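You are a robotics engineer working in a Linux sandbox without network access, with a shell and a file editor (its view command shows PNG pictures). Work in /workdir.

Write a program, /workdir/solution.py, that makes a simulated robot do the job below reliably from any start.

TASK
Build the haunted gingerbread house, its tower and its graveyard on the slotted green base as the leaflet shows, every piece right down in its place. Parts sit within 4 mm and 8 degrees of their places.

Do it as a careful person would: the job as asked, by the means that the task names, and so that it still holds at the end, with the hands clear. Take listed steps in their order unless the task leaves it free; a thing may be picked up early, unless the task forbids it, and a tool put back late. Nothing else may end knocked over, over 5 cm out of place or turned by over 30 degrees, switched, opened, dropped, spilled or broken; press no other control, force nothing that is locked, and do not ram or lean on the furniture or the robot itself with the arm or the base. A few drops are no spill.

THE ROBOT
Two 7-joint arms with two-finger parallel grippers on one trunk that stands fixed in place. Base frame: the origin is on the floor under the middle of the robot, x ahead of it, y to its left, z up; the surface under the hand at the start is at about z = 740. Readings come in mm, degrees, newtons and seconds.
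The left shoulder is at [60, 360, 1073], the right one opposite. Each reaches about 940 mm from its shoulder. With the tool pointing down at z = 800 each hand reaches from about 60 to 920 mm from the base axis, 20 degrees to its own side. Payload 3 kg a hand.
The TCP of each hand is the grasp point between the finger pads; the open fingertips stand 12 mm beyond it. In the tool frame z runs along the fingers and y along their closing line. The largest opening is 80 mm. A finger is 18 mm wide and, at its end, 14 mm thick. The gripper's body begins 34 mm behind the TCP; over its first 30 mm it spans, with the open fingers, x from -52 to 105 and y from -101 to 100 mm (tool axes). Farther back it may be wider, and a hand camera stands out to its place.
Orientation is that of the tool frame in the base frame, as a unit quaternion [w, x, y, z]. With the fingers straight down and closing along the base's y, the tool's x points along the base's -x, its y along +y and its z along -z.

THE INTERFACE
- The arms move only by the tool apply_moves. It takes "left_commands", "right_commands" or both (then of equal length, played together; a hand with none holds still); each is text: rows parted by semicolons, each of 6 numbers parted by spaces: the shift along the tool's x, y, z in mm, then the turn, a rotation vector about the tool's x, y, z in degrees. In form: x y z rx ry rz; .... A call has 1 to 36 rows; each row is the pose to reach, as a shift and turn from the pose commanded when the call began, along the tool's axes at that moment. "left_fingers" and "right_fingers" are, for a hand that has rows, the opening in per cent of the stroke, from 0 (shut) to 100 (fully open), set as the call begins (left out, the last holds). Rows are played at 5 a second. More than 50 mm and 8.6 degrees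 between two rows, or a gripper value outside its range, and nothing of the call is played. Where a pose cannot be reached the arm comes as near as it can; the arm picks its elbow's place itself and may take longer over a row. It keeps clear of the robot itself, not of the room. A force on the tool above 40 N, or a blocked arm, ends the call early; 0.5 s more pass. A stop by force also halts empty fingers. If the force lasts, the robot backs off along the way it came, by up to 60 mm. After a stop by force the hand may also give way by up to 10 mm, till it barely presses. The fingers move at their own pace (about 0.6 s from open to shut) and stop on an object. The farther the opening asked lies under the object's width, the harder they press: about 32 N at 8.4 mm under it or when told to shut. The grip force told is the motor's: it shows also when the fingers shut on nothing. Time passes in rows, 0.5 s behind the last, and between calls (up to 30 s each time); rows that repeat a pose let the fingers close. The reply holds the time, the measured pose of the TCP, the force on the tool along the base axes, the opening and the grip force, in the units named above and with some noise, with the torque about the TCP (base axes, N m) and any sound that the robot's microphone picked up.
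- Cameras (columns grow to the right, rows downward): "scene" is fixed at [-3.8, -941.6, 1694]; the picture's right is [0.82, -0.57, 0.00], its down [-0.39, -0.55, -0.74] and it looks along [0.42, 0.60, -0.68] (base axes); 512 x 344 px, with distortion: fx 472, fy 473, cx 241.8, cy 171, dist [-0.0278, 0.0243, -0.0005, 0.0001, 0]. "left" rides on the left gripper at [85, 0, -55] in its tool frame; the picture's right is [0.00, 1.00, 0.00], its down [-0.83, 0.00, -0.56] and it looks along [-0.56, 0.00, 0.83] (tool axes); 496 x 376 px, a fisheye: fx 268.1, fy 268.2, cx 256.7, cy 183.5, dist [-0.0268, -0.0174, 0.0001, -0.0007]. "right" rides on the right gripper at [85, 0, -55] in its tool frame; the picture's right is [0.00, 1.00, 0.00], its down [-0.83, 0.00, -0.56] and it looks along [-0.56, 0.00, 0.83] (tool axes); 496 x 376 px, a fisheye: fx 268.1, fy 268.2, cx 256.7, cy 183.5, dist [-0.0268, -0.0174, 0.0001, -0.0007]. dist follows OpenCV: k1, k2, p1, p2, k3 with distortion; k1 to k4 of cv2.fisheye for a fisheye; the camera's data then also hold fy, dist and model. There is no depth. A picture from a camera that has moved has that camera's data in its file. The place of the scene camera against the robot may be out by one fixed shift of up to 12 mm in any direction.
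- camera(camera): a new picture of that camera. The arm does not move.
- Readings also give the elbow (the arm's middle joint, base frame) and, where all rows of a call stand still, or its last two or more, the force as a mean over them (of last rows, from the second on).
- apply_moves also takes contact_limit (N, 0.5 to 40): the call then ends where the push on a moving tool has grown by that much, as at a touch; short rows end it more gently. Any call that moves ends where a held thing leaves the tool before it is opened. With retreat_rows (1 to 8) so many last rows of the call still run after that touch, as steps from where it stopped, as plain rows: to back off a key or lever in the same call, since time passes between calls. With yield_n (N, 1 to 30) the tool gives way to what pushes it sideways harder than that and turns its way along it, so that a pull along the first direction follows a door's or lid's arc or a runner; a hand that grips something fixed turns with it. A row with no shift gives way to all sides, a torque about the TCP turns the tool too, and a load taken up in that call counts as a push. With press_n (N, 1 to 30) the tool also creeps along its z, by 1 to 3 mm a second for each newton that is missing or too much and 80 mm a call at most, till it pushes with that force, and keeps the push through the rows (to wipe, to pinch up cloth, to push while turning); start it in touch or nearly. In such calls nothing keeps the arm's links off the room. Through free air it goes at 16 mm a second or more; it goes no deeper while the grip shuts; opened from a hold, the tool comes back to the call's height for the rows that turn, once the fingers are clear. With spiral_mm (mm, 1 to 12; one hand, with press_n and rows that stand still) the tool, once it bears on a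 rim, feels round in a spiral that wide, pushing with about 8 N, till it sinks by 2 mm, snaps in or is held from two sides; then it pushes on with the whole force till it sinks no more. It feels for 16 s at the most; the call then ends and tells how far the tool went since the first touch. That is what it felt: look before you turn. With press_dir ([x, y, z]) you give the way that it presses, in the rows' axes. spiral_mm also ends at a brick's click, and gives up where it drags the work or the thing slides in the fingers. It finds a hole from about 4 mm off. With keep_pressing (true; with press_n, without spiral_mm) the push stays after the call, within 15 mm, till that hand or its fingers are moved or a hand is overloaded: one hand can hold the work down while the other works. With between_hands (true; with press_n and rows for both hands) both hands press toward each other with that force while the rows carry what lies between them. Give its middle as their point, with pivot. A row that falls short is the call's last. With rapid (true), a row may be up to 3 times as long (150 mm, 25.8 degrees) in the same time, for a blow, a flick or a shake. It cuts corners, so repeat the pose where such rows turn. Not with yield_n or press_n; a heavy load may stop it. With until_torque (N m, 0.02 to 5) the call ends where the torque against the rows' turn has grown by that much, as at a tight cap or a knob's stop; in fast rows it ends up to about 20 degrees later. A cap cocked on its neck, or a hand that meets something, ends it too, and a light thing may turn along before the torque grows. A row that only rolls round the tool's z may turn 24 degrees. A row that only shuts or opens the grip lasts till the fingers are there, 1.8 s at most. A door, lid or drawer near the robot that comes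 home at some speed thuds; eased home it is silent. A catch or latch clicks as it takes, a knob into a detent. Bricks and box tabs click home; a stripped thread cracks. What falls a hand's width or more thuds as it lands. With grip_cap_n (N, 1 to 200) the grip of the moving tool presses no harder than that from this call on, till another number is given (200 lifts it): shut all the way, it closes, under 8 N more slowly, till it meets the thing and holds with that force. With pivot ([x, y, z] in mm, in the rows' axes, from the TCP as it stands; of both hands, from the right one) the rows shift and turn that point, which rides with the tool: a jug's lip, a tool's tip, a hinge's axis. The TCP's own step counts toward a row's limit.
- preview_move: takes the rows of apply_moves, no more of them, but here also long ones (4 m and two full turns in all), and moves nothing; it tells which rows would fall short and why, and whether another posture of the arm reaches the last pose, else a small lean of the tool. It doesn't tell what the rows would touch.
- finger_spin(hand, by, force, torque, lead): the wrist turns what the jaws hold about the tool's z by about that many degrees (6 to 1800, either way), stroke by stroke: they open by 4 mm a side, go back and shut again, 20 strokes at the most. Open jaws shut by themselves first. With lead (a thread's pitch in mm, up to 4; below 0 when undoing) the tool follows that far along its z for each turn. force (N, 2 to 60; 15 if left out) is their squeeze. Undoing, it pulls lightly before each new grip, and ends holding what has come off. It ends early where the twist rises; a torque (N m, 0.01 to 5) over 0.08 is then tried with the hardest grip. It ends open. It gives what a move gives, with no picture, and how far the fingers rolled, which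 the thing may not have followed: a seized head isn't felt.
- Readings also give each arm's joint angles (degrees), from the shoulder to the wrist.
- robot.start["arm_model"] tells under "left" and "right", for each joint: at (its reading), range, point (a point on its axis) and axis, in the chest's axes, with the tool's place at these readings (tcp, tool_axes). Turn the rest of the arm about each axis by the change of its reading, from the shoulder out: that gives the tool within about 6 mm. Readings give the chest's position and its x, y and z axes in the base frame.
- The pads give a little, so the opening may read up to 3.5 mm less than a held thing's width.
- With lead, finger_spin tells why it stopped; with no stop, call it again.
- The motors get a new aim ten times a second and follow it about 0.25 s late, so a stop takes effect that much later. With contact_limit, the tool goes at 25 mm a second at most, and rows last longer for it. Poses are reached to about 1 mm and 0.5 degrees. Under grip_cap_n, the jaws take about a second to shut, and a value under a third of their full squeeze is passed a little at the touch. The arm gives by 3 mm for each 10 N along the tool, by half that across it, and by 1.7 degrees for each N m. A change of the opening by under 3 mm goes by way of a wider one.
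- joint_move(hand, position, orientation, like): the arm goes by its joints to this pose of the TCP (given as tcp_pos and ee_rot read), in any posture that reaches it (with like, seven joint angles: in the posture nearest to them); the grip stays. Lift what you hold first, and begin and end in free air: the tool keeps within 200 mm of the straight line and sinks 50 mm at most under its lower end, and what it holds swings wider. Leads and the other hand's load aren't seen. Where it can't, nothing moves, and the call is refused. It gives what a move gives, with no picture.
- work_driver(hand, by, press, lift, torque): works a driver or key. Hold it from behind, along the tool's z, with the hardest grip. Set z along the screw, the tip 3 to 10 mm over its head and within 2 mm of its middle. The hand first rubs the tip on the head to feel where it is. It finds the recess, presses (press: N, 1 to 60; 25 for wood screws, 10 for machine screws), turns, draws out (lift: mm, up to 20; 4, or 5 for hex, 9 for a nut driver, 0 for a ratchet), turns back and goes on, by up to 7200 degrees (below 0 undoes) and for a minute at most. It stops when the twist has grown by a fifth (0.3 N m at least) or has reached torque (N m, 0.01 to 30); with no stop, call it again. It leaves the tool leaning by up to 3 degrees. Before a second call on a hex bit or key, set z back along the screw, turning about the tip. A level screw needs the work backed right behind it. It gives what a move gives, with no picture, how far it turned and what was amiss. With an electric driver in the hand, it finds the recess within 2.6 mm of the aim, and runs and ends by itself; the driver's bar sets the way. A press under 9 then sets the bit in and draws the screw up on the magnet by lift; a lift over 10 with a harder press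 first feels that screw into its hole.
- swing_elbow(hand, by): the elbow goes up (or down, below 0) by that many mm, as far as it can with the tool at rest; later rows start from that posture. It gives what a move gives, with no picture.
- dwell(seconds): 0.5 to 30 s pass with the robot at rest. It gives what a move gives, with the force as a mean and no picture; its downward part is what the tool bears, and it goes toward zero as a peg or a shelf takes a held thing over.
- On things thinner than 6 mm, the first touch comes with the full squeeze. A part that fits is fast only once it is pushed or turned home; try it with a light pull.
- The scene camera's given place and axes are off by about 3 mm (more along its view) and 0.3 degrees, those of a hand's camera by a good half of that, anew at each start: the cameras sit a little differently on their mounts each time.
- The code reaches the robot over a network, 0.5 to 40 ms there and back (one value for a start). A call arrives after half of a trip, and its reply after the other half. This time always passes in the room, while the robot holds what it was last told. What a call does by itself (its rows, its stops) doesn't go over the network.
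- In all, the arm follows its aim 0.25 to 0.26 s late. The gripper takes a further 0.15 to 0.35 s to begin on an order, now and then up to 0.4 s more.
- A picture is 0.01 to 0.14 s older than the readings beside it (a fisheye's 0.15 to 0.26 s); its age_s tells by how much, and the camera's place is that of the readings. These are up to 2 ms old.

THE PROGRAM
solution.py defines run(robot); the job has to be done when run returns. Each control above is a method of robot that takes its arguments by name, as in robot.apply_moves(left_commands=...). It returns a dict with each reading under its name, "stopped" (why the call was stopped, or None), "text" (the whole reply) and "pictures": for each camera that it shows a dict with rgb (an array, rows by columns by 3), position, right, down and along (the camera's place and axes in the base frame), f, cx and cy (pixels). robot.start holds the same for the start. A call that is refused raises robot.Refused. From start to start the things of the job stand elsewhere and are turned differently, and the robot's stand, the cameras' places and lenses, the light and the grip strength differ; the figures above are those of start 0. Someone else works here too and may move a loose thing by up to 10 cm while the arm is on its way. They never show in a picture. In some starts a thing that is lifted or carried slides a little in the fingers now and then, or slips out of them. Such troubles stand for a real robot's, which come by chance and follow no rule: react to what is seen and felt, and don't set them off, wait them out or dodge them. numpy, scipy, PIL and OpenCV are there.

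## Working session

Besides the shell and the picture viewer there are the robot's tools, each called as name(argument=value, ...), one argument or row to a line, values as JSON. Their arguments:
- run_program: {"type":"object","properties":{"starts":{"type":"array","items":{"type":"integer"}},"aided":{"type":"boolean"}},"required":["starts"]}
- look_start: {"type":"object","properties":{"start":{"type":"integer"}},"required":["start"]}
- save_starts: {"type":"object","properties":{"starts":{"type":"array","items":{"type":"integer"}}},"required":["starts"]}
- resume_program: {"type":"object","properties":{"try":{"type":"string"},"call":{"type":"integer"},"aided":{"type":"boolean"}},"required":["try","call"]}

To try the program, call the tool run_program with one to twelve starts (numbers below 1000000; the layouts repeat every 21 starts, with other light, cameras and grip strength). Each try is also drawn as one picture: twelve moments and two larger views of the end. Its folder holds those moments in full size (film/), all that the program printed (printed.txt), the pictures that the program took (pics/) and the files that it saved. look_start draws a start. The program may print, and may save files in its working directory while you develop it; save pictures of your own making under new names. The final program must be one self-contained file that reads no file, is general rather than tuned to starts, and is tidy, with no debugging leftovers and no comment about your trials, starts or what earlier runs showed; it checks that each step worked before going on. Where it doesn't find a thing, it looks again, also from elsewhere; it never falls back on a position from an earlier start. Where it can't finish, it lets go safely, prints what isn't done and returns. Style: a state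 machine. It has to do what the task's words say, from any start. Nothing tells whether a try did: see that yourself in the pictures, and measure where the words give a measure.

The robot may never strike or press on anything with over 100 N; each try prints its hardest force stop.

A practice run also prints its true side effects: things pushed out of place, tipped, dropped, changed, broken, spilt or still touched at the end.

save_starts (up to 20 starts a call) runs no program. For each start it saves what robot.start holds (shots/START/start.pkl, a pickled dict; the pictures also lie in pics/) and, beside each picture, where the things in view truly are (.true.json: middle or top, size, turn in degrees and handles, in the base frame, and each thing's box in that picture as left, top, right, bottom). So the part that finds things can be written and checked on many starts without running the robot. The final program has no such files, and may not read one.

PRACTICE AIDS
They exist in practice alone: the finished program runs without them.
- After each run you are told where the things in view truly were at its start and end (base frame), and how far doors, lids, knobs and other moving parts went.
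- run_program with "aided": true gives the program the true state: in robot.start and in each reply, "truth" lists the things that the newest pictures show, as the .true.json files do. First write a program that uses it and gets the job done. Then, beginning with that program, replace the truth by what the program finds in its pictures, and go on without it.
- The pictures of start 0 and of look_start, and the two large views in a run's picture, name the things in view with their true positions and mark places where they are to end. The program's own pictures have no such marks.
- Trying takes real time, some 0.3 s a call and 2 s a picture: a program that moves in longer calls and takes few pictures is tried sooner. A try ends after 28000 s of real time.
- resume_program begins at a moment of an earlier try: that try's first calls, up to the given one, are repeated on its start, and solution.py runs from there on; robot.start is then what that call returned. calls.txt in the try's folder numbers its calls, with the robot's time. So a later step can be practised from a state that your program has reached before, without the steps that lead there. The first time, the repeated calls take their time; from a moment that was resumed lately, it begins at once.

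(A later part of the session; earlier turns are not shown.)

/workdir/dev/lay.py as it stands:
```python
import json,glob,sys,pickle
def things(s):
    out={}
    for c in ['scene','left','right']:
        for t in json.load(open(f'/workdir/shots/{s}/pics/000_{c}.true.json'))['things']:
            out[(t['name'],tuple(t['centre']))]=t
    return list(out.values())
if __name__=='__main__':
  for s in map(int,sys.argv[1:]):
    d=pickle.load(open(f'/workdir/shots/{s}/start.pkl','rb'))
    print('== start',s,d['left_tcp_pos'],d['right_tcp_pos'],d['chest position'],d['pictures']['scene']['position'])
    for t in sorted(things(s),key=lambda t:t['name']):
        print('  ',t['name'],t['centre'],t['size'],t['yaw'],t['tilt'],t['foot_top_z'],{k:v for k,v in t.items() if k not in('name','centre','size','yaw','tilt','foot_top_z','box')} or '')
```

```bash
cd /workdir && cat dev/src/30_arm.py dev/src/40_world.py dev/src/50_body.py
```

```text
# ----------------------------------------------------------------------------------------------
# The robot's body
# ----------------------------------------------------------------------------------------------

HANDS = ("left", "right")
OTHER = {"left": "right", "right": "left"}
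STROKE = 80.0
DOWN = turn(y=180)
# The hand's camera in the tool's frame; its axes are the picture's right, down and line of sight.
LENS = pose_of((85, 0, -55), np.array([[0, 1, 0], [-0.8263, 0, -0.5632], [-0.5632, 0, 0.8263]]).T)

# Boxes (x, y, z ranges in the tool's frame): a finger, with y counted from its pad, and the hand.
FINGER = [((-9, 9), (0, 13.4), (-4.5, 12.4)), ((-10, 10), (8, 19.5), (-13, -4.5)), ((-10.5, 10.5), (10, 26), (-34, -13))]
PALM = [((-18, 18), (-96, 96), (-42, -34)), ((-22, 22), (-103, 103), (-78, -40)), ((-30, 30), (-103, 103), (-105, -78)),
        ((-52, -22), (-16, 16), (-82, -43)), ((74, 110), (-14, 14), (-80, -45)), ((28, 76), (-6, 6), (-97, -66)),
        ((-45, 45), (-45, 45), (-200, -100)), ((0, 80), (-80, 0), (-150, -105)), ((-8, 8), (-100, -45), (-122, -105))]
HAND_BALLS = np.array([(0, 0, -12, 30), (0, -72, -70, 45), (0, -25, -70, 48), (0, 25, -70, 48), (0, 72, -70, 45),
                       (0, -40, -10, 28), (0, 40, -10, 28), (90, 0, -63, 26), (-35, 0, -62, 30), (0, 0, -140, 55),
                       (45, -45, -128, 40)], float)
PAD_Z, APPROACH = 4.0, 40.0
MIRROR = np.array([1, -1, 1])


def gripper_boxes(gap, sweep=0.0):
    """The low and high corners of the gripper's boxes, drawn out backwards by sweep."""
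    finger = np.array(FINGER, float) + [[0], [gap / 2], [0]]
    boxes = np.sort(np.concatenate([finger, finger * MIRROR[:, None], PALM]), axis=2)
    return boxes[..., 0] - (0, 0, sweep), boxes[..., 1]


def box_depth(points, boxes):
    """How deep each point lies in the boxes (below zero: outside)."""
    low, high = boxes
    return np.minimum(points[:, None] - low, high - points[:, None]).min(2).max(1)


def box_skin(boxes, spacing, sweep=0.0):
    """Points on the outside of these boxes, drawn out backwards by sweep."""
    low, high = np.array(boxes, float)[..., 0] - (0, 0, sweep), np.array(boxes, float)[..., 1]
    points = np.array([point for a, b in zip(low, high) for point in product(
        *(np.linspace(u, v, 1 + int(np.ceil((v - u) / spacing))) for u, v in zip(a, b)))])
    return points[box_depth(points, (low, high)) < 0.1]


FINGER_SKIN, PALM_SKIN = box_skin(FINGER, 4.5), box_skin(PALM[:6], 9)
WRIST_SKIN = box_skin(PALM[6:], 20)


@dataclass
class Grasps:
    """All grasps of a kind: the tool's poses in the part's frame by side and number, the part's
    width between the pads and the cost by number."""
    tools: np.ndarray
    widths: np.ndarray
    costs: np.ndarray


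@cache
def grasps_of(kind):
    """Each hold of the kind, with the tool leaning about the closing line as far as it can."""
    found = []
    for (middle, heading, slant, cost), lean in product(kind.holds, range(-90, 91, 15 if kind.sides == ROUND else 10)):
        tool = shift(*middle) @ turn(y=slant) @ turn(z=heading) @ turn(y=lean) @ DOWN @ shift(z=-PAD_Z)
        skin = carry(inverse(tool), kind.shape.skin)
        between = skin[(np.abs(skin[:, [0, 2]] - (0, PAD_Z)) < 9).all(1), 1]
        tool, skin = tool @ shift(y=(between.max() + between.min()) / 2), skin - (0, (between.max() + between.min()) / 2, 0)
        width = np.ptp(between)
        if width < STROKE - 4 and box_depth(skin, gripper_boxes(width + 3, APPROACH)).max() < -1:
            found.append((tool, width, cost))
    tools, widths, costs = map(np.array, zip(*found))
    return Grasps(np.array([kind.twist(side) @ tools for side in range(kind.sides)]), widths, costs)


class Arm:
    """An arm's kinematics, from the robot's own description. Works on many postures at once."""

    def __init__(self, model, chest):
        self.at = np.array(model["at"], float)
        self.low, self.high = np.array(model["range"], float).T
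        self.points = carry(chest, np.array(model["point"], float))
        self.axes = unit(np.array(model["axis"], float)) @ chest[:3, :3].T
        tool_axes = Rotation.from_matrix(np.array(model["tool_axes"], float).T).as_matrix()
        self.tool = chest @ pose_of(model["tcp"], tool_axes)
        self.shoulder = self.points[0]
        self.roll_sign = np.sign(self.axes[6] @ self.tool[:3, 2])
        self.home = self.solve((shift(430, 1.15 * self.shoulder[1], 1060) @ DOWN)[None])[0][0]
        self.trunk = np.array([(*(self.shoulder - (0, 0, drop)), 110) for drop in (0, 150, 300)])

    def forward(self, joints):
        """The tool's poses, and a point on each joint's axis with that axis."""
        moved = np.tile(np.eye(4), (len(joints), 1, 1))
        points, axes = [], []
        for point, axis, change in zip(self.points, self.axes, np.radians(joints - self.at).T):
            points.append(moved[:, :3, :3] @ point + moved[:, :3, 3])
            axes.append(moved[:, :3, :3] @ axis)
            cross = np.cross(np.eye(3), axis)
            step = np.tile(np.eye(4), (len(joints), 1, 1))
            step[:, :3, :3] += np.sin(change)[:, None, None] * cross + (1 - np.cos(change))[:, None, None] * (cross @ cross)
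            step[:, :3, 3] = point - step[:, :3, :3] @ point
            moved = moved @ step
        return moved @ self.tool, np.stack(points, 1), np.stack(axes, 1)

    def step_towards(self, joints, goals, ease):
        """One damped step towards the goals that also eases the elbow up. Returns joints and misses."""
        tools, points, axes = self.forward(joints)
        twist = Rotation.from_matrix(goals[:, :3, :3] @ tools[:, :3, :3].transpose(0, 2, 1)).as_rotvec()
        error = np.hstack([(goals[:, :3, 3] - tools[:, :3, 3]) / 300, twist])
        miss = np.linalg.norm(error, axis=1)
        error *= np.minimum(1, 0.4 / np.maximum(miss, 1e-9))[:, None]
        rates = np.concatenate([np.cross(axes, tools[:, None, :3, 3] - points) / 300, axes], 2)
        wish = -ease * np.radians(joints) * (0, 0, 1, 0, 0.3, 0, 0)
        stiffness = rates.transpose(0, 2, 1) @ rates + (1e-4 + 0.05 * miss ** 2)[:, None, None] * np.eye(6)
        wanted = error - (wish[:, None] @ rates)[:, 0]
        change = (rates @ np.linalg.solve(stiffness, wanted[..., None]))[..., 0] + wish
        joints = joints + np.degrees(np.clip(change, -0.4, 0.4))
        joints[:, :6] = np.clip(joints[:, :6], self.low[:6] + (4, 4, 4, 24, 4, 6), self.high[:6] - 4)
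        return joints, 300 * miss

    def solve(self, goals, joints=None):
        """An elbow-up posture for each goal, near the joints if given, and its strain (inf where the
        goal is out of reach)."""
        if not len(goals):
            return np.zeros((0, 7)), np.zeros(0)
        middle = (self.low[6] + self.high[6]) / 2
        if joints is None:
            reach = goals[:, :3, 3] - 200 * goals[:, :3, 2] - self.shoulder
            joints = np.tile([0.0, 25, 0, 105, 0, 50, 0], (len(goals), 1))
            joints[:, 0] = np.degrees(np.arctan2(reach[:, 1], reach[:, 0])) * np.sign(self.axes[0, 2])
            off = self.forward(joints)[0][:, :3, :3].transpose(0, 2, 1) @ goals[:, :3, :3]
            joints[:, 6] = self.roll_sign * np.degrees(np.arctan2(off[:, 1, 0] - off[:, 0, 1], off[:, 0, 0] + off[:, 1, 1]))
            for _ in range(14):
                joints, _ = self.step_towards(joints, goals, 0.3)
            joints[:, 6] = (joints[:, 6] - middle + 180) % 360 - 180 + middle
        for _ in range(8):
            joints, miss = self.step_towards(joints, goals, 0.0)
        return joints, np.where(miss < 0.5, self.strain(joints), np.inf)

    def strain(self, joints):
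        """A cost for postures near full stretch, near a straight wrist or near a joint's end."""
        room = np.minimum(joints - self.low, self.high - joints)
        cost = (np.maximum(0, 62 - joints[:, 3]) / 20) ** 2 + (np.maximum(0, 22 - joints[:, 5]) / 16) ** 2
        cost += ((np.maximum(0, 30 - room) / 20) ** 2 * (1, 1, 1, 0.3, 1, 0, 1)).sum(1) + (joints[:, 4] / 150) ** 2
        return np.where((room[:, 6] > 7) & (joints[:, 3] > 37), cost, np.inf)

    def balls(self, joints):
        """Balls (x, y, z, radius) that cover the arm, from the upper arm to the wrist."""
        tools, points, _ = self.forward(joints)
        elbow, wrist = points[:, 3], points[:, 4]
        head = tools[:, :3, 3] - 207 * tools[:, :3, 2]
        chain = [((self.shoulder + elbow) / 2, 80), (elbow, 95), (wrist, 68), (head, 55)]
        chain += [(elbow + share * (wrist - elbow), 72) for share in (0.3, 0.55, 0.8)]
        return np.stack([np.column_stack([middle, np.full(len(tools), radius)]) for middle, radius in chain], 1)

    def all_balls(self, joints):
        """Balls that cover the arm and its hand."""
        hand = np.tile(HAND_BALLS, (len(joints), 1, 1))
        hand[..., :3] = carry(self.forward(joints)[0], HAND_BALLS[:, :3])
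        return np.concatenate([self.balls(joints), hand], 1)


def ball_gap(sets, balls):
    """The gap between each set of balls and these balls."""
    return (np.linalg.norm(sets[..., None, :3] - balls[:, :3], axis=-1) - sets[..., None, 3] - balls[:, 3]).min((-1, -2))


# ----------------------------------------------------------------------------------------------
# What is on the table
# ----------------------------------------------------------------------------------------------

@dataclass(eq=False)
class Thing:
    """Something on the table. Its pose is None while it has not been seen, and doubt is how far
    that pose may be out. A seated part has its tab or peg in a slot or hole."""
    name: str
    shape: Shape
    kind: Kind = None
    pose: np.ndarray = None
    doubt: float = 0.0
    seated: bool = False

    @property
    def middle(self):
        return carry(self.pose, self.shape.middle)


class World:
    def __init__(self):
        self.base, self.bench, self.leaflet = Thing("base", BASE), Thing("bench", BENCH), Thing("leaflet", LEAFLET)
        self.places = leaflet_places()
        self.parts = [Thing(place.kind, KINDS[place.kind].shape, KINDS[place.kind]) for place in self.places]

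    def seen(self, *but):
        things = [self.base, self.bench, self.leaflet] + self.parts
        return [thing for thing in things if thing.pose is not None and thing not in but]

    def goal(self, place):
        """The pose that the part of this place is to have, as things stand now."""
        if place.on == "base":
            return self.base.pose @ place.pose
        below = next(other for other in self.places if other.kind == place.on)
        goal = self.goal(below) @ place.pose
        if below.part is not None:
            goal[:2, 3] = (below.part.pose @ place.pose)[:2, 3]
            if place.on == "roof":
                goal = goal @ turn(z=(yaw_of(below.part.pose) - yaw_of(goal) + 45) % 90 - 45)
        return goal

    def floor(self, points):
        """The height of the table, mat, rack or base under each point."""
        height = np.full(points.shape[:-1], TABLE_Z)
        for slab in (self.bench, self.base):
            for solid in slab.shape.solids if slab.pose is not None else ():
                local, low, high = carry(inverse(slab.pose), points), solid.corners.min(0), solid.corners.max(0)
                over = ((local[..., :2] > low[:2]) & (local[..., :2] < high[:2])).all(-1)
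                height[over] = np.maximum(height[over], slab.pose[2, 3] + high[2])
        return height

    def laid_down(self, shape, pose):
        """The pose moved up or down until the shape touches what is under it."""
        corners = carry(pose, shape.corners)
        return shift(z=(self.floor(corners) - corners[:, 2]).max()) @ pose

    def sockets(self, part):
        """The poses that the part could have in the slots and holes that are free."""
        sockets = [(KINDS[name].peg, self.bench.pose @ shift(x, y)) for name, x, y in RACK_SLOTS]
        sockets += [(peg, self.bench.pose @ shift(x, y)) for peg, x, y in RACK_HOLES]
        sockets += [(KINDS[place.kind].peg, self.goal(place)) for place in self.places if place.on == "base"]
        peg, others = part.kind.peg, [other.pose[:3, 3] for other in self.seen(part) if other.kind]
        return [pose for socket, pose in sockets
                if socket is not None and (socket == peg or str not in (type(socket), type(peg)) and socket > peg)
                and np.linalg.norm(others - pose[:3, 3], axis=1).min() > 20]


@lru_cache(maxsize=64)
def heights_of(shape, pose_bytes, doubt):
    """The shape's top as seen from above, on a millimetre grid, and that grid's first corner."""
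    pose = np.frombuffer(pose_bytes).reshape(4, 4)
    corners, ceiling = carry(pose, shape.corners)[:, :2], 2000.0
    low, high = np.floor(corners.min(0) - doubt).astype(int), np.ceil(corners.max(0) + doubt).astype(int) + 1
    grid = np.mgrid[low[0]:high[0], low[1]:high[1]].reshape(2, -1).T
    eyes = carry(inverse(pose), np.column_stack([grid, np.full(len(grid), ceiling)]))
    depth = np.min([solid.entry(eyes, -pose[2:3, :3]) for solid in shape.solids], axis=0)
    heights = np.maximum(ceiling - depth, 0).reshape(high - low).astype(np.float32)
    return cv2.dilate(heights, cv2.getStructuringElement(cv2.MORPH_ELLIPSE, (2 * doubt + 1,) * 2)), low


class Terrain:
    """The heights of the table and of these things on it, to keep the robot clear of them."""
    CORNER, CELLS, MARGINS = np.array([0, -950]), np.array([1500, 1900]), (0, 1, 2, 3, 5, 7, 10, 14, 20)

    def __init__(self, things):
        heights = np.full(self.CELLS, 4 * TABLE_Z, np.int16)
        for thing in things:
            patch, low = heights_of(thing.shape, thing.pose.tobytes(), round(thing.doubt))
            (x, y), (width, depth) = np.clip(low - self.CORNER, 0, self.CELLS - patch.shape), patch.shape
            heights[x:x + width, y:y + depth] = np.maximum(heights[x:x + width, y:y + depth], 4 * patch)
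        self.layers = [heights]
        for margin in range(1, self.MARGINS[-1] + 1):
            heights = cv2.dilate(heights, cv2.getStructuringElement(cv2.MORPH_CROSS if margin % 2 else cv2.MORPH_RECT, (3, 3)))
            if margin in self.MARGINS:
                self.layers.append(heights)

    def room(self, points):
        """For each set of points (the last two axes), its distance from the terrain, up to 20 mm."""
        sets = points.reshape(-1, *points.shape[-2:])
        which, number = np.nonzero(sets[..., 2] < self.layers[0].max() / 4 + self.MARGINS[-1])
        near = sets[which, number]
        x, y = np.clip(np.rint(near[:, :2] - self.CORNER).astype(int), 0, self.CELLS - 1).T
        each, doubtful = np.full(len(near), -np.inf), np.arange(len(near))
        for margin, layer in zip(self.MARGINS[::-1], self.layers[::-1]):
            doubtful = doubtful[each[doubtful] < margin]
            above = near[doubtful, 2] - layer[x[doubtful], y[doubtful]] / 4
            each[doubtful] = np.maximum(each[doubtful], np.minimum(margin, above))
        room = np.full(len(sets), float(self.MARGINS[-1]))
        np.minimum.at(room, which, each)
        return room.reshape(points.shape[:-2])

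    def finger_room(self, tools, gaps):
        finger = FINGER_SKIN + np.multiply.outer(np.broadcast_to(gaps, len(tools)) / 2, (0, 1, 0))[:, None]
        return self.room(carry(tools, np.concatenate([finger, finger * MIRROR], 1)))

    def arm_room(self, tools, balls):
        """The room around the hand, less its fingers, and around the arm."""
        under = (balls[:, :, None, :3] + balls[:, :, None, 3:] * UNDERSIDE).reshape(-1, balls.shape[1] * len(UNDERSIDE), 3)
        return np.min([self.room(carry(tools, PALM_SKIN)) - 3.5, self.room(carry(tools, WRIST_SKIN)) - 7,
                       self.room(under) - 5], axis=0)


UNDERSIDE = np.vstack([[(0, 0, -1)]] + [np.column_stack([circle(np.cos(dip), 10), np.full(10, -np.sin(dip))])
                                        for dip in (0, 0.5, 1)])


# ----------------------------------------------------------------------------------------------
# How to take hold of a part and where to put it
# ----------------------------------------------------------------------------------------------

@dataclass
class Stances:
    """An arm at a part in one pose, for every grasp (by side and number): the tool's pose, the
    posture, and the cost and the fingers' opening for picking the part up and for letting it go."""
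    tools: np.ndarray
    joints: np.ndarray
    pick_cost: np.ndarray
    pick_opening: np.ndarray
    put_cost: np.ndarray
    put_opening: np.ndarray


def crowding(room):
    """The cost of having so little room."""
    return np.where(room > 0.4, (np.maximum(0, 7 - room) / 3.5) ** 2, np.inf)


def stances(terrain, arm, kind, pose, seated):
    grasps = grasps_of(kind)
    tools = (pose @ grasps.tools).reshape(-1, 4, 4)
    widths = np.tile(grasps.widths, kind.sides)
    lean = angle_between(tools[:, :3, 2], -UP)
    cost = np.where(lean < 86, np.tile(grasps.costs, kind.sides) / 2 + (lean / 55) ** 2, np.inf)
    if not seated:
        slant = np.degrees(np.arcsin(np.abs(tools[:, 2, 1]).clip(0, 1)))
        cost += np.where(slant < 30, (slant / 12) ** 2, np.inf)
    joints, room = np.zeros((len(tools), 7)), np.zeros(len(tools))
    live = np.isfinite(cost)
    joints[live], strain = arm.solve(tools[live])
    cost[live] += np.maximum(strain, arm.solve(shift(z=APPROACH) @ tools[live], joints[live])[1])
    live = np.isfinite(cost)
    balls = arm.balls(joints[live])
    room[live] = np.minimum(terrain.arm_room(tools[live], balls), terrain.arm_room(tools[live] @ shift(z=-APPROACH), balls))
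    live &= room > 0
    tables = []
    for slacks in (((18, 0), (11, 0.4), (7, 1.2)), ((10, 0), (6, 0.3), (3.5, 0.8))):
        costs = np.full((len(slacks), len(tools)), np.inf)
        openings = np.minimum(STROKE, widths + np.array(slacks)[:, :1])
        for n, (_, price) in enumerate(slacks):
            rooms = [terrain.finger_room(tools[live] @ shift(z=-back), gaps[live]) + 1.5
                     for back, gaps in ((0, widths), (0, openings[n]), (APPROACH / 2, openings[n]))]
            tight = np.where(np.min(rooms, axis=0) > 2, np.min(rooms + [room[live]], axis=0), 0)
            costs[n, live] = cost[live] + price + crowding(tight)
        tables += [costs.min(0), openings[costs.argmin(0), np.arange(len(tools))]]
    return Stances(*(table.reshape(kind.sides, -1, *table.shape[1:]) for table in [tools, joints] + tables))


def leg_costs(start, end):
    """The cost of each way from one pose to another: by the part's twist at the end, side and number."""
    return np.array([start.pick_cost + np.roll(end.put_cost, -twist, 0) for twist in range(len(start.tools))])


# ----------------------------------------------------------------------------------------------
# Moving the arms
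# ----------------------------------------------------------------------------------------------

class Setback(Exception):
    """A step did not go as meant."""


ROW_SHIFT, ROW_TURN, CALL_ROWS = 45.0, 8.0, 36
JOINT_WEIGHTS = np.array([1.6, 1.4, 1.0, 1.0, 0.6, 0.6, 0.35])
DETOURS = np.array([(-back, 0, up) for back in (0, 50, 130, 250) for up in (0, 30, 70, 120, 180, 260)][1:], float)


def between(start, goal, step=ROW_SHIFT):
    """Poses on the straight way from start to goal, a row apart; the last is the goal."""
    distance, angle = apart(start, goal)
    shares = np.linspace(0, 1, 1 + max(1, int(np.ceil(max(distance / step, angle / ROW_TURN)))))[1:]
    spin = rotation_vector(start[:3, :3].T @ goal[:3, :3])
    return [shift(*(share * (goal - start)[:3, 3])) @ start @ turn(*(share * spin)) for share in shares]


def as_rows(start, poses):
    steps = inverse(start) @ np.array(poses)
    rows = np.hstack([steps[:, :3, 3], rotation_vector(steps[:, :3, :3])])
    return "; ".join(" ".join(f"{value:.3f}" for value in row) for row in rows)


class Body:
    """The robot with its newest readings, and what each hand holds (a part and its pose in the tool)."""

    def __init__(self, robot, world):
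        self.robot, self.world, self.reading = robot, world, robot.start
        chest = pose_of(robot.start["chest position"], np.array(robot.start["chest axes"]).T)
        self.arms = {hand: Arm(robot.start["arm_model"][hand], chest) for hand in HANDS}
        self.loads = {hand: None for hand in HANDS}

    def tool(self, hand):
        w, x, y, z = self.reading[f"{hand}_ee_rot"]
        return pose_of(self.reading[f"{hand}_tcp_pos"], Rotation.from_quat([x, y, z, w]).as_matrix())

    def joints(self, hand):
        return self.arms[hand].solve(self.tool(hand)[None], np.array([self.reading[f"{hand}_joint angles"]]))[0][0]

    def gap(self, hand):
        return self.reading[f"{hand}_finger_gap"]

    def force(self, hand):
        return np.array(self.reading[f"{hand}_contact_force"])

    def balls(self, hand):
        """Balls that cover this arm, its hand and its load as they stand."""
        balls = self.arms[hand].all_balls(self.joints(hand)[None])[0]
        if self.loads[hand]:
            part, in_tool = self.loads[hand]
            balls = np.vstack([balls, [*carry(self.tool(hand) @ in_tool, part.shape.middle), part.shape.radius]])
        return balls

    def terrain(self, *but):
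        return Terrain(self.world.seen(*but, *(load[0] for load in self.loads.values() if load)))

    def play(self, hand, poses, opening=None, **options):
        """Takes the tool through these poses. Returns why it was stopped, if it was."""
        poses = list(poses)
        while poses:
            start = self.tool(hand)
            turns = np.linalg.norm(rotation_vector(start[:3, :3].T @ np.array(poses)[:CALL_ROWS - 1, :3, :3]), axis=1)
            count = max(1, (np.maximum.accumulate(turns) < 150).sum())
            call, poses = between(start, poses[0])[:-1][:1] + poses[:count], poses[count:]
            orders = {f"{hand}_commands": as_rows(start, call), **options}
            if opening is not None:
                orders[f"{hand}_fingers"], opening = float(np.clip(100 * opening / STROKE, 0, 100)), None
            self.reading = self.robot.apply_moves(**orders)
            if self.reading["stopped"]:
                return self.reading["stopped"]
            if apart(self.tool(hand), call[-1])[0] > 25:
                return "the arm fell short"
        return None

    def slide(self, hand, goal, step=ROW_SHIFT, **options):
        """A straight move."""
        return self.play(hand, between(self.tool(hand), goal, step), **options)

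    def settle(self, hand, goal, within):
        """Small moves until the tool reads as being at the goal."""
        for _ in range(3):
            distance, angle = apart(self.tool(hand), goal)
            if distance < within and angle < 2 * within:
                break
            self.slide(hand, goal, 15)

    def fingers(self, hand, opening):
        self.play(hand, [self.tool(hand)], opening)

    def room_along(self, hand, postures, terrain, others, gap):
        """The room around the arm, its hand and its load at each posture."""
        arm = self.arms[hand]
        tools, balls = arm.forward(postures)[0], arm.all_balls(postures)
        rooms = [terrain.finger_room(tools, gap), terrain.arm_room(tools, arm.balls(postures)) + 2,
                 ball_gap(balls, others) - 10, ball_gap(balls[:, -len(HAND_BALLS):], arm.trunk) - 10]
        if self.loads[hand]:
            part, in_tool = self.loads[hand]
            rooms.append(terrain.room(carry(tools @ in_tool, part.shape.skin[::2])))
        return np.min(rooms, axis=0)

    def route(self, hand, goal, terrain, gap):
        """Legs of close postures that lead to the goal posture through free air; None if there are none."""
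        arm, others = self.arms[hand], self.balls(OTHER[hand])
        ends = np.array([self.joints(hand), goal])
        end_tools = arm.forward(ends)[0]
        end_rooms = self.room_along(hand, ends, terrain, others, gap)
        nodes = [ends, [arm.home, np.r_[arm.home[:6], ends[0, 6]], np.r_[arm.home[:6], ends[1, 6]]]]
        for joints, tool in zip(ends, end_tools):
            postures, strain = arm.solve(np.array([shift(*way) @ tool for way in DETOURS]), np.tile(joints, (len(DETOURS), 1)))
            nodes.append(postures[np.isfinite(strain)])
        nodes = np.concatenate(nodes)

        def is_free(postures):
            away = np.linalg.norm(arm.forward(postures)[0][:, None, :3, 3] - end_tools[:, :3, 3], axis=2)
            wanted = np.minimum(14, (np.minimum(end_rooms, 6) - 1.5 + 0.08 * np.maximum(0, away - 50)).min(1))
            return self.room_along(hand, postures, terrain, others, gap) >= wanted

        def leg(a, b):
            return np.linspace(nodes[a], nodes[b], 2 + int(np.linalg.norm((nodes[a] - nodes[b]) * JOINT_WEIGHTS) / 1.5))

        nodes = nodes[is_free(nodes) | (np.arange(len(nodes)) < 2)]
        lengths = 8 + np.linalg.norm((nodes[:, None] - nodes) * JOINT_WEIGHTS, axis=2)
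        checked = set()
        for _ in range(400):
            before = dijkstra(lengths, indices=1, return_predecessors=True)[1]
            if before[0] < 0:
                return None
            path = [0]
            while path[-1] != 1:
                path.append(before[path[-1]])
            for a, b in zip(path, path[1:]):
                if (a, b) not in checked and not is_free(leg(a, b)).all():
                    lengths[a, b] = lengths[b, a] = 0
                    break
                checked.add((a, b))
            else:
                return [leg(a, b) for a, b in zip(path, path[1:])]
        return None

    def travel(self, hand, goal, opening=None):
        """Takes the arm to this posture through free air, moving the other arm away if need be."""
        terrain, gap = self.terrain(), max(self.gap(hand), opening or 0)
        crowded = ball_gap(self.arms[hand].all_balls(goal[None]), self.balls(OTHER[hand]))[0] < 20
        legs = None if crowded else self.route(hand, goal, terrain, gap)
        if legs is None and not self.is_parked(OTHER[hand]) and goal is not self.arms[hand].home:
            self.park(OTHER[hand])
            legs = self.route(hand, goal, terrain, gap)
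        if legs is None:
            raise Setback(f"no free way for the {hand} arm")
        poses = [self.tool(hand)]
        for leg in legs:
            tools = self.arms[hand].forward(leg)[0]
            for tool, beyond in zip(tools, tools[1:]):
                distance, angle = apart(poses[-1], beyond)
                if distance > ROW_SHIFT or angle > ROW_TURN:
                    poses += between(poses[-1], tool)
            poses += between(poses[-1], tools[-1]) + [tools[-1]]
        stopped = self.play(hand, poses[1:-1], opening)
        if stopped:
            raise Setback(f"the {hand} arm was stopped on its way: {stopped}")

    def is_parked(self, hand):
        return np.linalg.norm(self.tool(hand)[:3, 3] - self.arms[hand].forward(self.arms[hand].home[None])[0][0, :3, 3]) < 30

    def park(self, hand):
        if not self.is_parked(hand):
            self.travel(hand, self.arms[hand].home)
```

```bash
cd /workdir && cat dev/src/60_view.py; cat dev/data.py dev/tw.py dev/v2.py
```

```text
# ----------------------------------------------------------------------------------------------
# Pictures
# ----------------------------------------------------------------------------------------------

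# Each colour in a balanced picture, as (red less green, blue less green, log of brightness):
# its middle, the way in which shade spreads it, and its width across that way.
PALETTE = {
    GREY: ((0.18, -0.16, 0.01), (0.00, -0.01, 0.10), 0.021),
    BLUE: ((-0.10, 0.05, 0.02), (-0.01, 0.01, 0.10), 0.019),
    WOOD: ((0.43, -0.35, 0.01), (-0.03, 0.00, 0.10), 0.030),
    GREEN: ((-0.09, -0.37, -0.24), (0.01, 0.02, 0.10), 0.035),
    PAPER: ((0.15, -0.16, 0.30), (0.00, 0.00, 0.12), 0.025),
    BISCUIT: ((0.76, -0.46, -0.56), (-0.18, 0.08, 0.30), 0.090),
    PURPLE: ((0.51, 0.40, -0.34), (-0.01, -0.08, 0.13), 0.081),
    ORANGE: ((0.95, -0.62, -0.25), (-0.05, 0.05, 0.25), 0.090),
    SUGAR: ((0.14, -0.15, 0.27), (-0.01, 0.01, 0.25), 0.030),
    BRICK: ((0.77, -0.19, -0.96), (-0.20, 0.02, 0.28), 0.146),
    STONE: ((0.33, -0.26, -0.19), (-0.06, 0.03, 0.24), 0.073),
    LIQUORICE: ((0.49, -0.22, -1.15), (-0.17, 0.04, 0.44), 0.103),
    YELLOW: ((0.42, -0.95, -0.30), (0.00, 0.05, 0.30), 0.080),
    BLACK: ((0.08, -0.08, -1.60), (0.00, 0.00, 0.40), 0.100),
}
# The logs of red and of blue over green for the table, the mat, the racks and the base.
BACKDROP = np.array([(0.16, -0.18), (-0.10, 0.05), (0.37, -0.45), (-0.08, -0.40)])


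@lru_cache(maxsize=32)
def gripper_shape(gap):
    """The fingers at this gap and the hand's body, for telling what they hide."""
    low, high = gripper_boxes(gap)
    return Shape([block(*zip(a, b), GREY, 100) for a, b in zip(low - 1, high + 1)][:2 * len(FINGER) + 4])


def colour_features(rgb):
    level = rgb.mean(-1) + 8
    return np.stack([(rgb[..., 0] - rgb[..., 1]) / level, (rgb[..., 2] - rgb[..., 1]) / level, np.log(level)], -1)


def sample(image, pixels):
    """The image's values at these places (any array of column and row)."""
    flat = pixels.reshape(-1, 2).astype(np.float32)
    flat = np.pad(flat, ((0, -len(flat) % 256 + 256), (0, 0))).reshape(-1, 256, 2)
    values = cv2.remap(image, flat, None, cv2.INTER_LINEAR, borderMode=cv2.BORDER_REPLICATE)
    return values.reshape(-1, *image.shape[2:])[:pixels.size // 2].reshape(pixels.shape[:-1] + image.shape[2:])


class Camera:
    """What has been learnt of a hand's camera: its true pose in the one given, and its colour cast."""

    def __init__(self):
        self.mount, self.tints = np.eye(4), np.zeros((200, 200), np.float32)

    def learn_tints(self, rgb):
        logs = np.log(rgb[:250:3, ::3][rgb[:250:3, ::3, 1] > 50] + 4)
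        self.tints += np.histogram2d(logs[:, 0] - logs[:, 1], logs[:, 2] - logs[:, 1], 200, [(-1.005, 0.995)] * 2)[0]

    def gains(self):
        """The gains of red, green and blue that bring the backdrop to its usual colours."""
        density = cv2.GaussianBlur(self.tints, (0, 0), 2.5) ** 0.25
        match = sum(density[x - 25:x + 26, y - 25:y + 26] for x, y in np.rint(100 + 100 * BACKDROP).astype(int))
        red, blue = (np.array(np.unravel_index(match.argmax(), match.shape)) - 25) / 100
        return np.exp([-red, 0, -blue]).astype(np.float32)


class View:
    """A hand camera's picture, with the grippers (shape and pose) as they stood."""

    def __init__(self, picture, camera, grippers):
        self.camera, self.grippers = camera, grippers
        axes = Rotation.from_matrix(np.array([picture["right"], picture["down"], picture["along"]]).T)
        self.given = pose_of(picture["position"], axes.as_matrix())
        self.focal, self.centre = np.array([picture["f"], picture["fy"]]), np.array([picture["cx"], picture["cy"]])
        self.bend = np.r_[np.array(picture["dist"])[::-1], 1.0]
        self.rgb = cv2.GaussianBlur(np.asarray(picture["rgb"], np.float32), (0, 0), 0.6)
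        camera.learn_tints(self.rgb)

    @property
    def pose(self):
        return self.given @ self.camera.mount

    @property
    def eye(self):
        return self.pose[:3, 3]

    @cached_property
    def features(self):
        features = colour_features(self.rgb * self.camera.gains())
        near = [np.linalg.norm(features[..., :2] - PALETTE[colour][0][:2], axis=-1) < 0.08 for colour in (BLUE, GREEN)]
        levels = np.concatenate([features[..., 2][mask] - PALETTE[colour][0][2] for mask, colour in zip(near, (BLUE, GREEN))])
        features[..., 2] -= np.median(levels) if len(levels) > 2000 else np.percentile(features[..., 2], 75)
        return features

    @cached_property
    def chances(self):
        """For each colour, a picture of how likely each pixel is to show it."""
        odds = np.zeros((len(PALETTE), *self.rgb.shape[:2]), np.float32)
        for colour, (middle, streak, width) in PALETTE.items():
            whiten = np.linalg.inv(np.linalg.cholesky(np.outer(streak, streak) + np.diag([width, width, 0.12]) ** 2))
            off = cv2.transform(self.features, np.column_stack([whiten, -whiten @ middle]))
            odds[colour] = np.linalg.det(whiten) / (1 + np.einsum("ijk,ijk->ij", off, off) / 7) ** 5
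        return odds / (odds.sum(0) + 0.3)

    def chance(self, colours, pixels):
        """How likely each place in the picture (the first axis goes with the colours) shows its colour."""
        found = np.zeros(pixels.shape[:-1], np.float32)
        for colour in np.unique(colours):
            found[colours == colour] = sample(self.chances[colour], pixels[colours == colour])
        return found

    def pixels(self, points):
        local = (points - self.eye) @ self.pose[:3, :3]
        off_axis = np.maximum(np.hypot(local[..., :1], local[..., 1:2]), 1e-9)
        angle = np.minimum(np.arctan2(off_axis, local[..., 2:]), 1.4)
        return local[..., :2] / off_axis * angle * np.polyval(self.bend, angle ** 2) * self.focal + self.centre

    def scale(self, points):
        """Pixels to a millimetre at these points."""
        return self.focal[0] / np.linalg.norm(points - self.eye, axis=-1)

    def sees(self, points, things):
        """Which points lie in the picture, with no gripper and none of these things before them."""
        pixels = self.pixels(points)
        seen = ((pixels > 3) & (pixels < np.array(self.rgb.shape[1::-1]) - 4)).all(1)
        seen &= np.linalg.norm((pixels - self.centre) / self.focal, axis=1) < 0.92
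        seen[seen] = in_sight(self.eye, points[seen], self.grippers + [(thing.shape, thing.pose) for thing in things])
        return seen


def in_sight(eye, points, screens):
    """Which points the eye sees past these screens (shape and pose)."""
    seen = np.ones(len(points), bool)
    if len(points):
        rays, reach = unit(points - eye), np.linalg.norm(points - eye, axis=1)
        for shape, pose in screens:
            way = carry(pose, shape.middle) - eye
            if ((rays @ way) ** 2).max() > way @ way - shape.radius ** 2:
                seen &= shape.entry(pose, eye, rays) > reach - 1.5
    return seen


# ----------------------------------------------------------------------------------------------
# Fitting the models to the pictures
# ----------------------------------------------------------------------------------------------

MOUNT_SPREAD = np.array([2, 2, 2.5, 0.2, 0.2, 0.2])


def twisted(twist):
    return shift(*twist[:3]) @ turn(*twist[3:])


@dataclass
class Guess:
    """A pose for a thing. It may differ from the first one by a twist (mm and degrees, in the frame
    given) of about this spread."""
    thing: Thing
    first: np.ndarray
    frame: np.ndarray
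    spread: tuple
    twist: np.ndarray = field(default_factory=lambda: np.zeros(6))

    @property
    def pose(self):
        return self.frame @ twisted(self.twist) @ inverse(self.frame) @ self.first


def level_guess(thing, pose, across=20.0, up=0.01, tilt=0.001, heading=30.0):
    return Guess(thing, pose, shift(*carry(pose, thing.shape.middle)), (across, across, up, tilt, tilt, heading))


@dataclass
class Matches:
    """Edge points of a model, each with the picture's edge nearby: how far outward that lies (pixels),
    how clear it is (0 to 1), how a move of the point shows across the edge, and the point's length."""
    at: np.ndarray
    offset: np.ndarray
    clarity: np.ndarray
    slope: np.ndarray
    length: np.ndarray


def visible_outline(view, shape, pose, others):
    """The outline's points that the view sees, their pixels, and the outward ways in the picture."""
    edges = shape.outline(pose, view.eye)
    margin = edges["inward"] * (1.5 / view.scale(edges["at"]))[:, None]
    edges = edges[view.sees(np.concatenate([edges["at"] + margin, edges["at"] - margin]), others).reshape(2, -1).all(0)]
    pixels, ahead, inside = view.pixels(edges["at"] + np.array([0 * edges["along"], edges["along"], edges["inward"]]))
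    outward = unit((ahead - pixels)[:, ::-1] * (1, -1))
    return edges, pixels, -outward * np.sign(dot(outward, inside - pixels))[:, None]


def match_edges(view, shape, pose, others, reach):
    """Searches across the model's outline, up to reach (mm), for the picture's edges."""
    edges, pixels, outward = visible_outline(view, shape, pose, others)
    scale, rows = view.scale(edges["at"]), np.arange(len(edges))
    reach = np.clip(reach * scale, 1.6, 16)
    steps = np.arange(-4 - 2 * np.ceil(reach.max(initial=0)), 5 + 2 * np.ceil(reach.max(initial=0))) / 2
    line = pixels[:, None] + steps[:, None] * outward[:, None]
    rgb = sum(sample(view.rgb, line + side * (outward[:, ::-1] * (1, -1))[:, None]) for side in (-1, 0, 1)) / 3
    rise = np.linalg.norm(rgb[:, 2:] - rgb[:, :-2], axis=2)
    contrast = rise[:, 3:-3] / (rgb[:, 4:-4].mean(2) + 30)
    before, peak, after = rise[:, 2:-4], rise[:, 3:-3], rise[:, 4:-2]
    chance = view.chance(edges["colour"], line)
    inside, outside = np.maximum(chance[:, :-8], chance[:, 2:-6]), chance[:, 8:]
    clarity = contrast / (contrast + 0.06) * (0.3 + 0.7 * inside) * (1 - 0.6 * outside) * ((peak >= before) & (peak > after))
    away = np.abs(steps[4:-4]) / reach[:, None]
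    best = (clarity * np.where(away <= 1, 1 - 0.4 * away ** 2, 0)).argmax(1)
    before, peak, after = before[rows, best], peak[rows, best], after[rows, best]
    offset = steps[4:-4][best] + 0.25 * (after - before) / np.maximum(2 * peak - before - after, 1e-6)
    slope = np.stack([dot(view.pixels(edges["at"] + 0.1 * axis) - pixels, outward) / 0.1 for axis in np.eye(3)], 1)
    clarity = clarity[rows, best] * (away[rows, best] <= 1)
    return Matches(edges["at"], np.where(clarity > 0, offset, 0), clarity, slope, edges["length"] * scale)


def twist_rates(frame, matches):
    """How the matched points move across their edges, for each part of a twist in this frame."""
    slope, arm = matches.slope @ frame[:3, :3], (matches.at - frame[:3, 3]) @ frame[:3, :3]
    return np.hstack([slope, np.radians(np.cross(arm, slope))])


def fit(views, guesses, things, reaches, cameras=()):
    """Moves the guesses, and the mounts of the cameras named, until the models' outlines lie on the
    pictures' edges. The things may hide them. Returns the spread that is left of each twist."""
    prior = np.concatenate([guess.spread for guess in guesses] + [MOUNT_SPREAD] * len(cameras)) ** -2.0
    for reach in reaches:
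        rates, offsets, weights, limits = [], [], [], []
        for view, (number, guess) in product(views, enumerate(guesses)):
            found = match_edges(view, guess.thing.shape, guess.pose, [t for t in things if t is not guess.thing], reach)
            rate, scale = np.zeros((len(found.at), len(prior) // 6, 6)), view.scale(found.at)
            rate[:, number] = twist_rates(guess.frame @ shift(*guess.twist[:3]), found)
            if view.camera in cameras:
                rate[:, len(guesses) + cameras.index(view.camera)] = -twist_rates(view.pose, found)
            rates.append(rate.reshape(-1, len(prior)))
            offsets.append(found.offset)
            weights.append(found.clarity ** 2 * found.length / 6 / (0.3 ** 2 + (0.25 * scale) ** 2))
            limits.append(np.maximum(0.5, 0.3 * reach * scale))
        rates, offsets, weights, limits = map(np.concatenate, (rates, offsets, weights, limits))
        twists = np.concatenate([guess.twist for guess in guesses] + [
            np.r_[camera.mount[:3, 3], rotation_vector(camera.mount[:3, :3])] for camera in cameras])
        step = np.zeros(len(prior))
        for slack in (3, 1.7, 1, 1):
            trust = weights / (1 + ((offsets - rates @ step) / (slack * limits)) ** 2) ** 2
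            stiffness = rates.T @ (rates * trust[:, None]) + np.diag(prior)
            step = np.linalg.solve(stiffness, rates.T @ (trust * offsets) - prior * twists)
        twists = (twists + step).reshape(-1, 6)
        for guess, twist in zip(guesses, twists):
            guess.twist = twist
        for camera, twist in zip(cameras, twists[len(guesses):]):
            camera.mount = twisted(twist)
    return np.sqrt(np.diag(np.linalg.inv(stiffness))).reshape(-1, 6)


def facing_spots(view, shape, pose):
    """The spots on the shape's faces that are turned to the view: places, colours, areas in pixels."""
    at, normals = carry(pose, shape.spots["at"]), shape.spots["normal"] @ pose[:3, :3].T
    facing = dot(unit(view.eye - at), normals)
    keep = facing > 0.15
    return at[keep], shape.spots["colour"][keep], (shape.spots["area"] * facing * view.scale(at) ** 2)[keep]


@dataclass
class Verdict:
    """How well pictures bear out a pose: the shares of the outline that lie on clear edges and of the
    faces that have their colour, the share of the surroundings that have it too, and the length
    of outline seen (pixels)."""
    edges: float
    inside: float
    around: float
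    seen: float

    @property
    def worth(self):
        return self.edges + self.inside - self.around


def judge(views, shape, pose, others):
    sums = np.zeros(5)
    for view in views:
        found = match_edges(view, shape, pose, others, 1.5)
        if not len(found.at):
            continue
        edges, pixels, outward = visible_outline(view, shape, pose, others)
        at, colours, areas = facing_spots(view, shape, pose)
        areas = areas * view.sees(at, others)
        close = 1 / (1 + (found.offset / np.maximum(0.8, 0.7 * view.scale(found.at))) ** 4)
        sums += (found.length @ (np.minimum(1, found.clarity / 0.45) * close),
                 found.length.sum() * (areas @ view.chance(colours, view.pixels(at))) / max(areas.sum(), 1e-6),
                 found.length @ view.chance(edges["colour"], pixels + 3 * outward), found.length.sum(), 0)
    return Verdict(*(sums[:3] / max(sums[3], 1e-6)), sums[3])


from tw import *
import glob
def pic(f):
    p=json.load(open(f.replace('.png','.json'))); p['rgb']=cv2.imread(f)[...,::-1].copy(); return p
def survey(s):
    d=glob.glob(f'/workdir/runs/01[23]_start{s}')[0]
    cams={h:Camera() for h in HANDS}; V=[]
    for f in sorted(glob.glob(d+'/pics/*.png')):
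        if 'scene' in f: continue
        h=f.split('_')[-1][:-4]; p=pic(f)
        T=pose_of(p['position'],np.array([p['right'],p['down'],p['along']]).T)@inverse(LENS)
        v=View(p,cams[h],[(gripper_shape(80),T)]); v.file=f; v.hand=h; V.append(v)
    return V
def labels(v,w,step=2):
    "solid colour id per pixel, thing index"
    g=np.stack(np.meshgrid(np.arange(0,496,step),np.arange(0,376,step)),-1); rays=v.rays(g.reshape(-1,2).astype(float))
    depth=np.where(rays[:,2]<0,(TABLE_Z-v.eye[2])/np.minimum(rays[:,2],-1e-6),np.inf)
    P=carry(inverse(w.bench.pose),v.eye+rays*np.minimum(depth,5000)[:,None]); lab=np.where((np.abs(P[:,0])<520)&(P[:,1]>-195)&(P[:,1]<185),GREY,-1)
    for t in w.seen():
        e,r=carry(inverse(t.pose),v.eye),rays@t.pose[:3,:3]
        near=np.nonzero(np.linalg.norm(np.cross(r,t.shape.middle-e),axis=1)<t.shape.radius)[0]
        if not len(near): continue
        for so in t.shape.solids:
            d=so.entry(e,r[near]); m=d<depth[near]; depth[near[m]]=d[m]; lab[near[m]]=so.colour if not getattr(t,'skip',0) else -1
    for sh,T in v.grippers: lab[sh.entry(T,v.eye,rays)<depth]=-1
    lab[np.linalg.norm(g.reshape(-1,2)-v.centre,axis=1)>245]=-1
    return lab.reshape(g.shape[:2])

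def rays(v,pixels):
    flat=(pixels-v.centre)/v.focal; angle=bent=np.maximum(np.linalg.norm(flat,axis=-1,keepdims=True),1e-9)
    for _ in range(8): angle=np.minimum(bent/np.polyval(v.bend,angle**2),1.4)
    return np.concatenate([flat/bent*np.sin(angle),np.cos(angle)],-1)@v.pose[:3,:3].T
View.rays=rays
COL=np.array([(128,128,128),(80,140,255),(230,190,120),(0,160,0),(255,255,180),(130,60,0),(160,0,200),(255,120,0),(255,255,255),(220,0,0),(90,170,170),(70,0,40),(255,255,0),(0,0,60)],np.float32)
def classes(v): return np.einsum('cij,ck->ijk',v.chances,COL).astype(np.uint8)
def overlay(v,things,k=1,box=None,others=None):
    im=(255*(v.rgb/255)**.75).astype(np.uint8); x0,y0,x1,y1=box or (0,0,496,376)
    im=cv2.warpAffine(im,np.array([[k,0,-k*x0],[0,k,-k*y0]],float),(int(k*(x1-x0)),int(k*(y1-y0))),flags=cv2.INTER_CUBIC)
    for t in things:
        e,px,o=visible_outline(v,t.shape,t.pose,[a for a in (others or things) if a is not t])
        for p in px: cv2.circle(im,(int(round((p[0]-x0)*k*8)),int(round((p[1]-y0)*k*8))),5 if k<2 else 8,(0,255,255),-1,cv2.LINE_AA,3)
    return im[::-1,::-1]
def crop(v,t,things,n=200,m=1.25):
    c=v.pixels(t.middle); r=t.shape.radius*v.scale(t.middle)*m
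    return cv2.resize(overlay(v,[t],n/2/r,(c[0]-r,c[1]-r,c[0]+r,c[1]+r),things),(n,n))
def grid(ims,cols,out='/workdir/dev/a.png'):
    ims=list(ims)
    while len(ims)%cols: ims.append(0*ims[0])
    cv2.imwrite(out,np.vstack([np.hstack(ims[i:i+cols]) for i in range(0,len(ims),cols)])[...,::-1])
def text(im,t):
    im=np.ascontiguousarray(im); cv2.putText(im,t,(3,13),0,.42,(255,255,0),1); return im
import sys,pickle,json,time; sys.path.insert(0,'/workdir/dev')
from sol import *
from lay import things
NAMES={'slotted garden base':'base','biscuit tree':'tree','chocolate roof':'roof','wide tower drum':'wide drum','slim tower drum':'slim drum','meringue ghost':'ghost'}
def start(s): return pickle.load(open(f'/workdir/shots/{s}/start.pkl','rb'))
def arms(st):
    chest=pose_of(st['chest position'],np.array(st['chest axes']).T)
    return {h:Arm(st['arm_model'][h],chest) for h in HANDS}
def true_world(s):
    w=World(); T=things(s); free=list(w.parts)
    for t in T:
        n=NAMES.get(t['name'],t['name']); c=t['centre']
        if n=='base': w.base.pose=shift(c[0],c[1],BASE_Z)@turn(z=t['yaw']); continue
        if n=='door gable': w.bench.pose=shift(c[0]-10,c[1]-215,RACK_Z)@turn(z=-90)
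        p=next(p for p in free if p.name==n); free.remove(p)
        p.pose=shift(*c)@turn(z=t['yaw'])@turn(x=t['tilt'] if t['tilt']>20 else 0)@shift(*-p.shape.middle)
        p.seated=any(n==r[0] for r in RACK_SLOTS)
        if p.seated: p.pose[2,3]=RACK_Z
    return w
from data import *
from collections import defaultdict
R=defaultdict(list); M={}
for s in range(43,64):
    V=survey(s); w=true_world(s%21); cams=[V[0].camera,V[1].camera]
    G=[level_guess(w.base,w.base.pose)]
    fit(V,G,w.seen(),(6,3,2,1.5,1.5),cams); w.base.pose=G[0].pose; M[s]=([c.mount for c in cams],w.base.pose)
    std=s%21 not in(3,12,13,16,18,19)
    print(s,G[0].twist[[0,1,5]].round(2),end=' | ')
    if not std: continue
    for t,reach in ((w.base,2),(w.bench,9)):
        for v in V:
            o=[a for a in w.seen() if a is not t]; m=match_edges(v,t.shape,t.pose,o,reach); e=visible_outline(v,t.shape,t.pose,o)[0]
            L=carry(inverse(t.pose),m.at); al=e['along']@t.pose[:3,:3]; sl=m.slope@t.pose[:3,:3]
            for p,a,g,off,c in zip(L,al,sl,m.offset,m.clarity):
                ax=1 if abs(a[0])>.999 else 0 if abs(a[1])>.999 else None
                if ax is None or c<.3 or abs(g[ax])<.6: continue
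                R[t.name,'XY'[ax],round(p[ax],1),round(p[2],1),(round(p[1-ax]/200) if t is w.bench else round(p[1-ax]/400))].append(off/g[ax])
pickle.dump(M,open('/tmp/mounts.pkl','wb'))
print()
for k in sorted(R):
    if len(R[k])>60: print(*k,len(R[k]),np.percentile(R[k],[25,50,75]).round(1))
```

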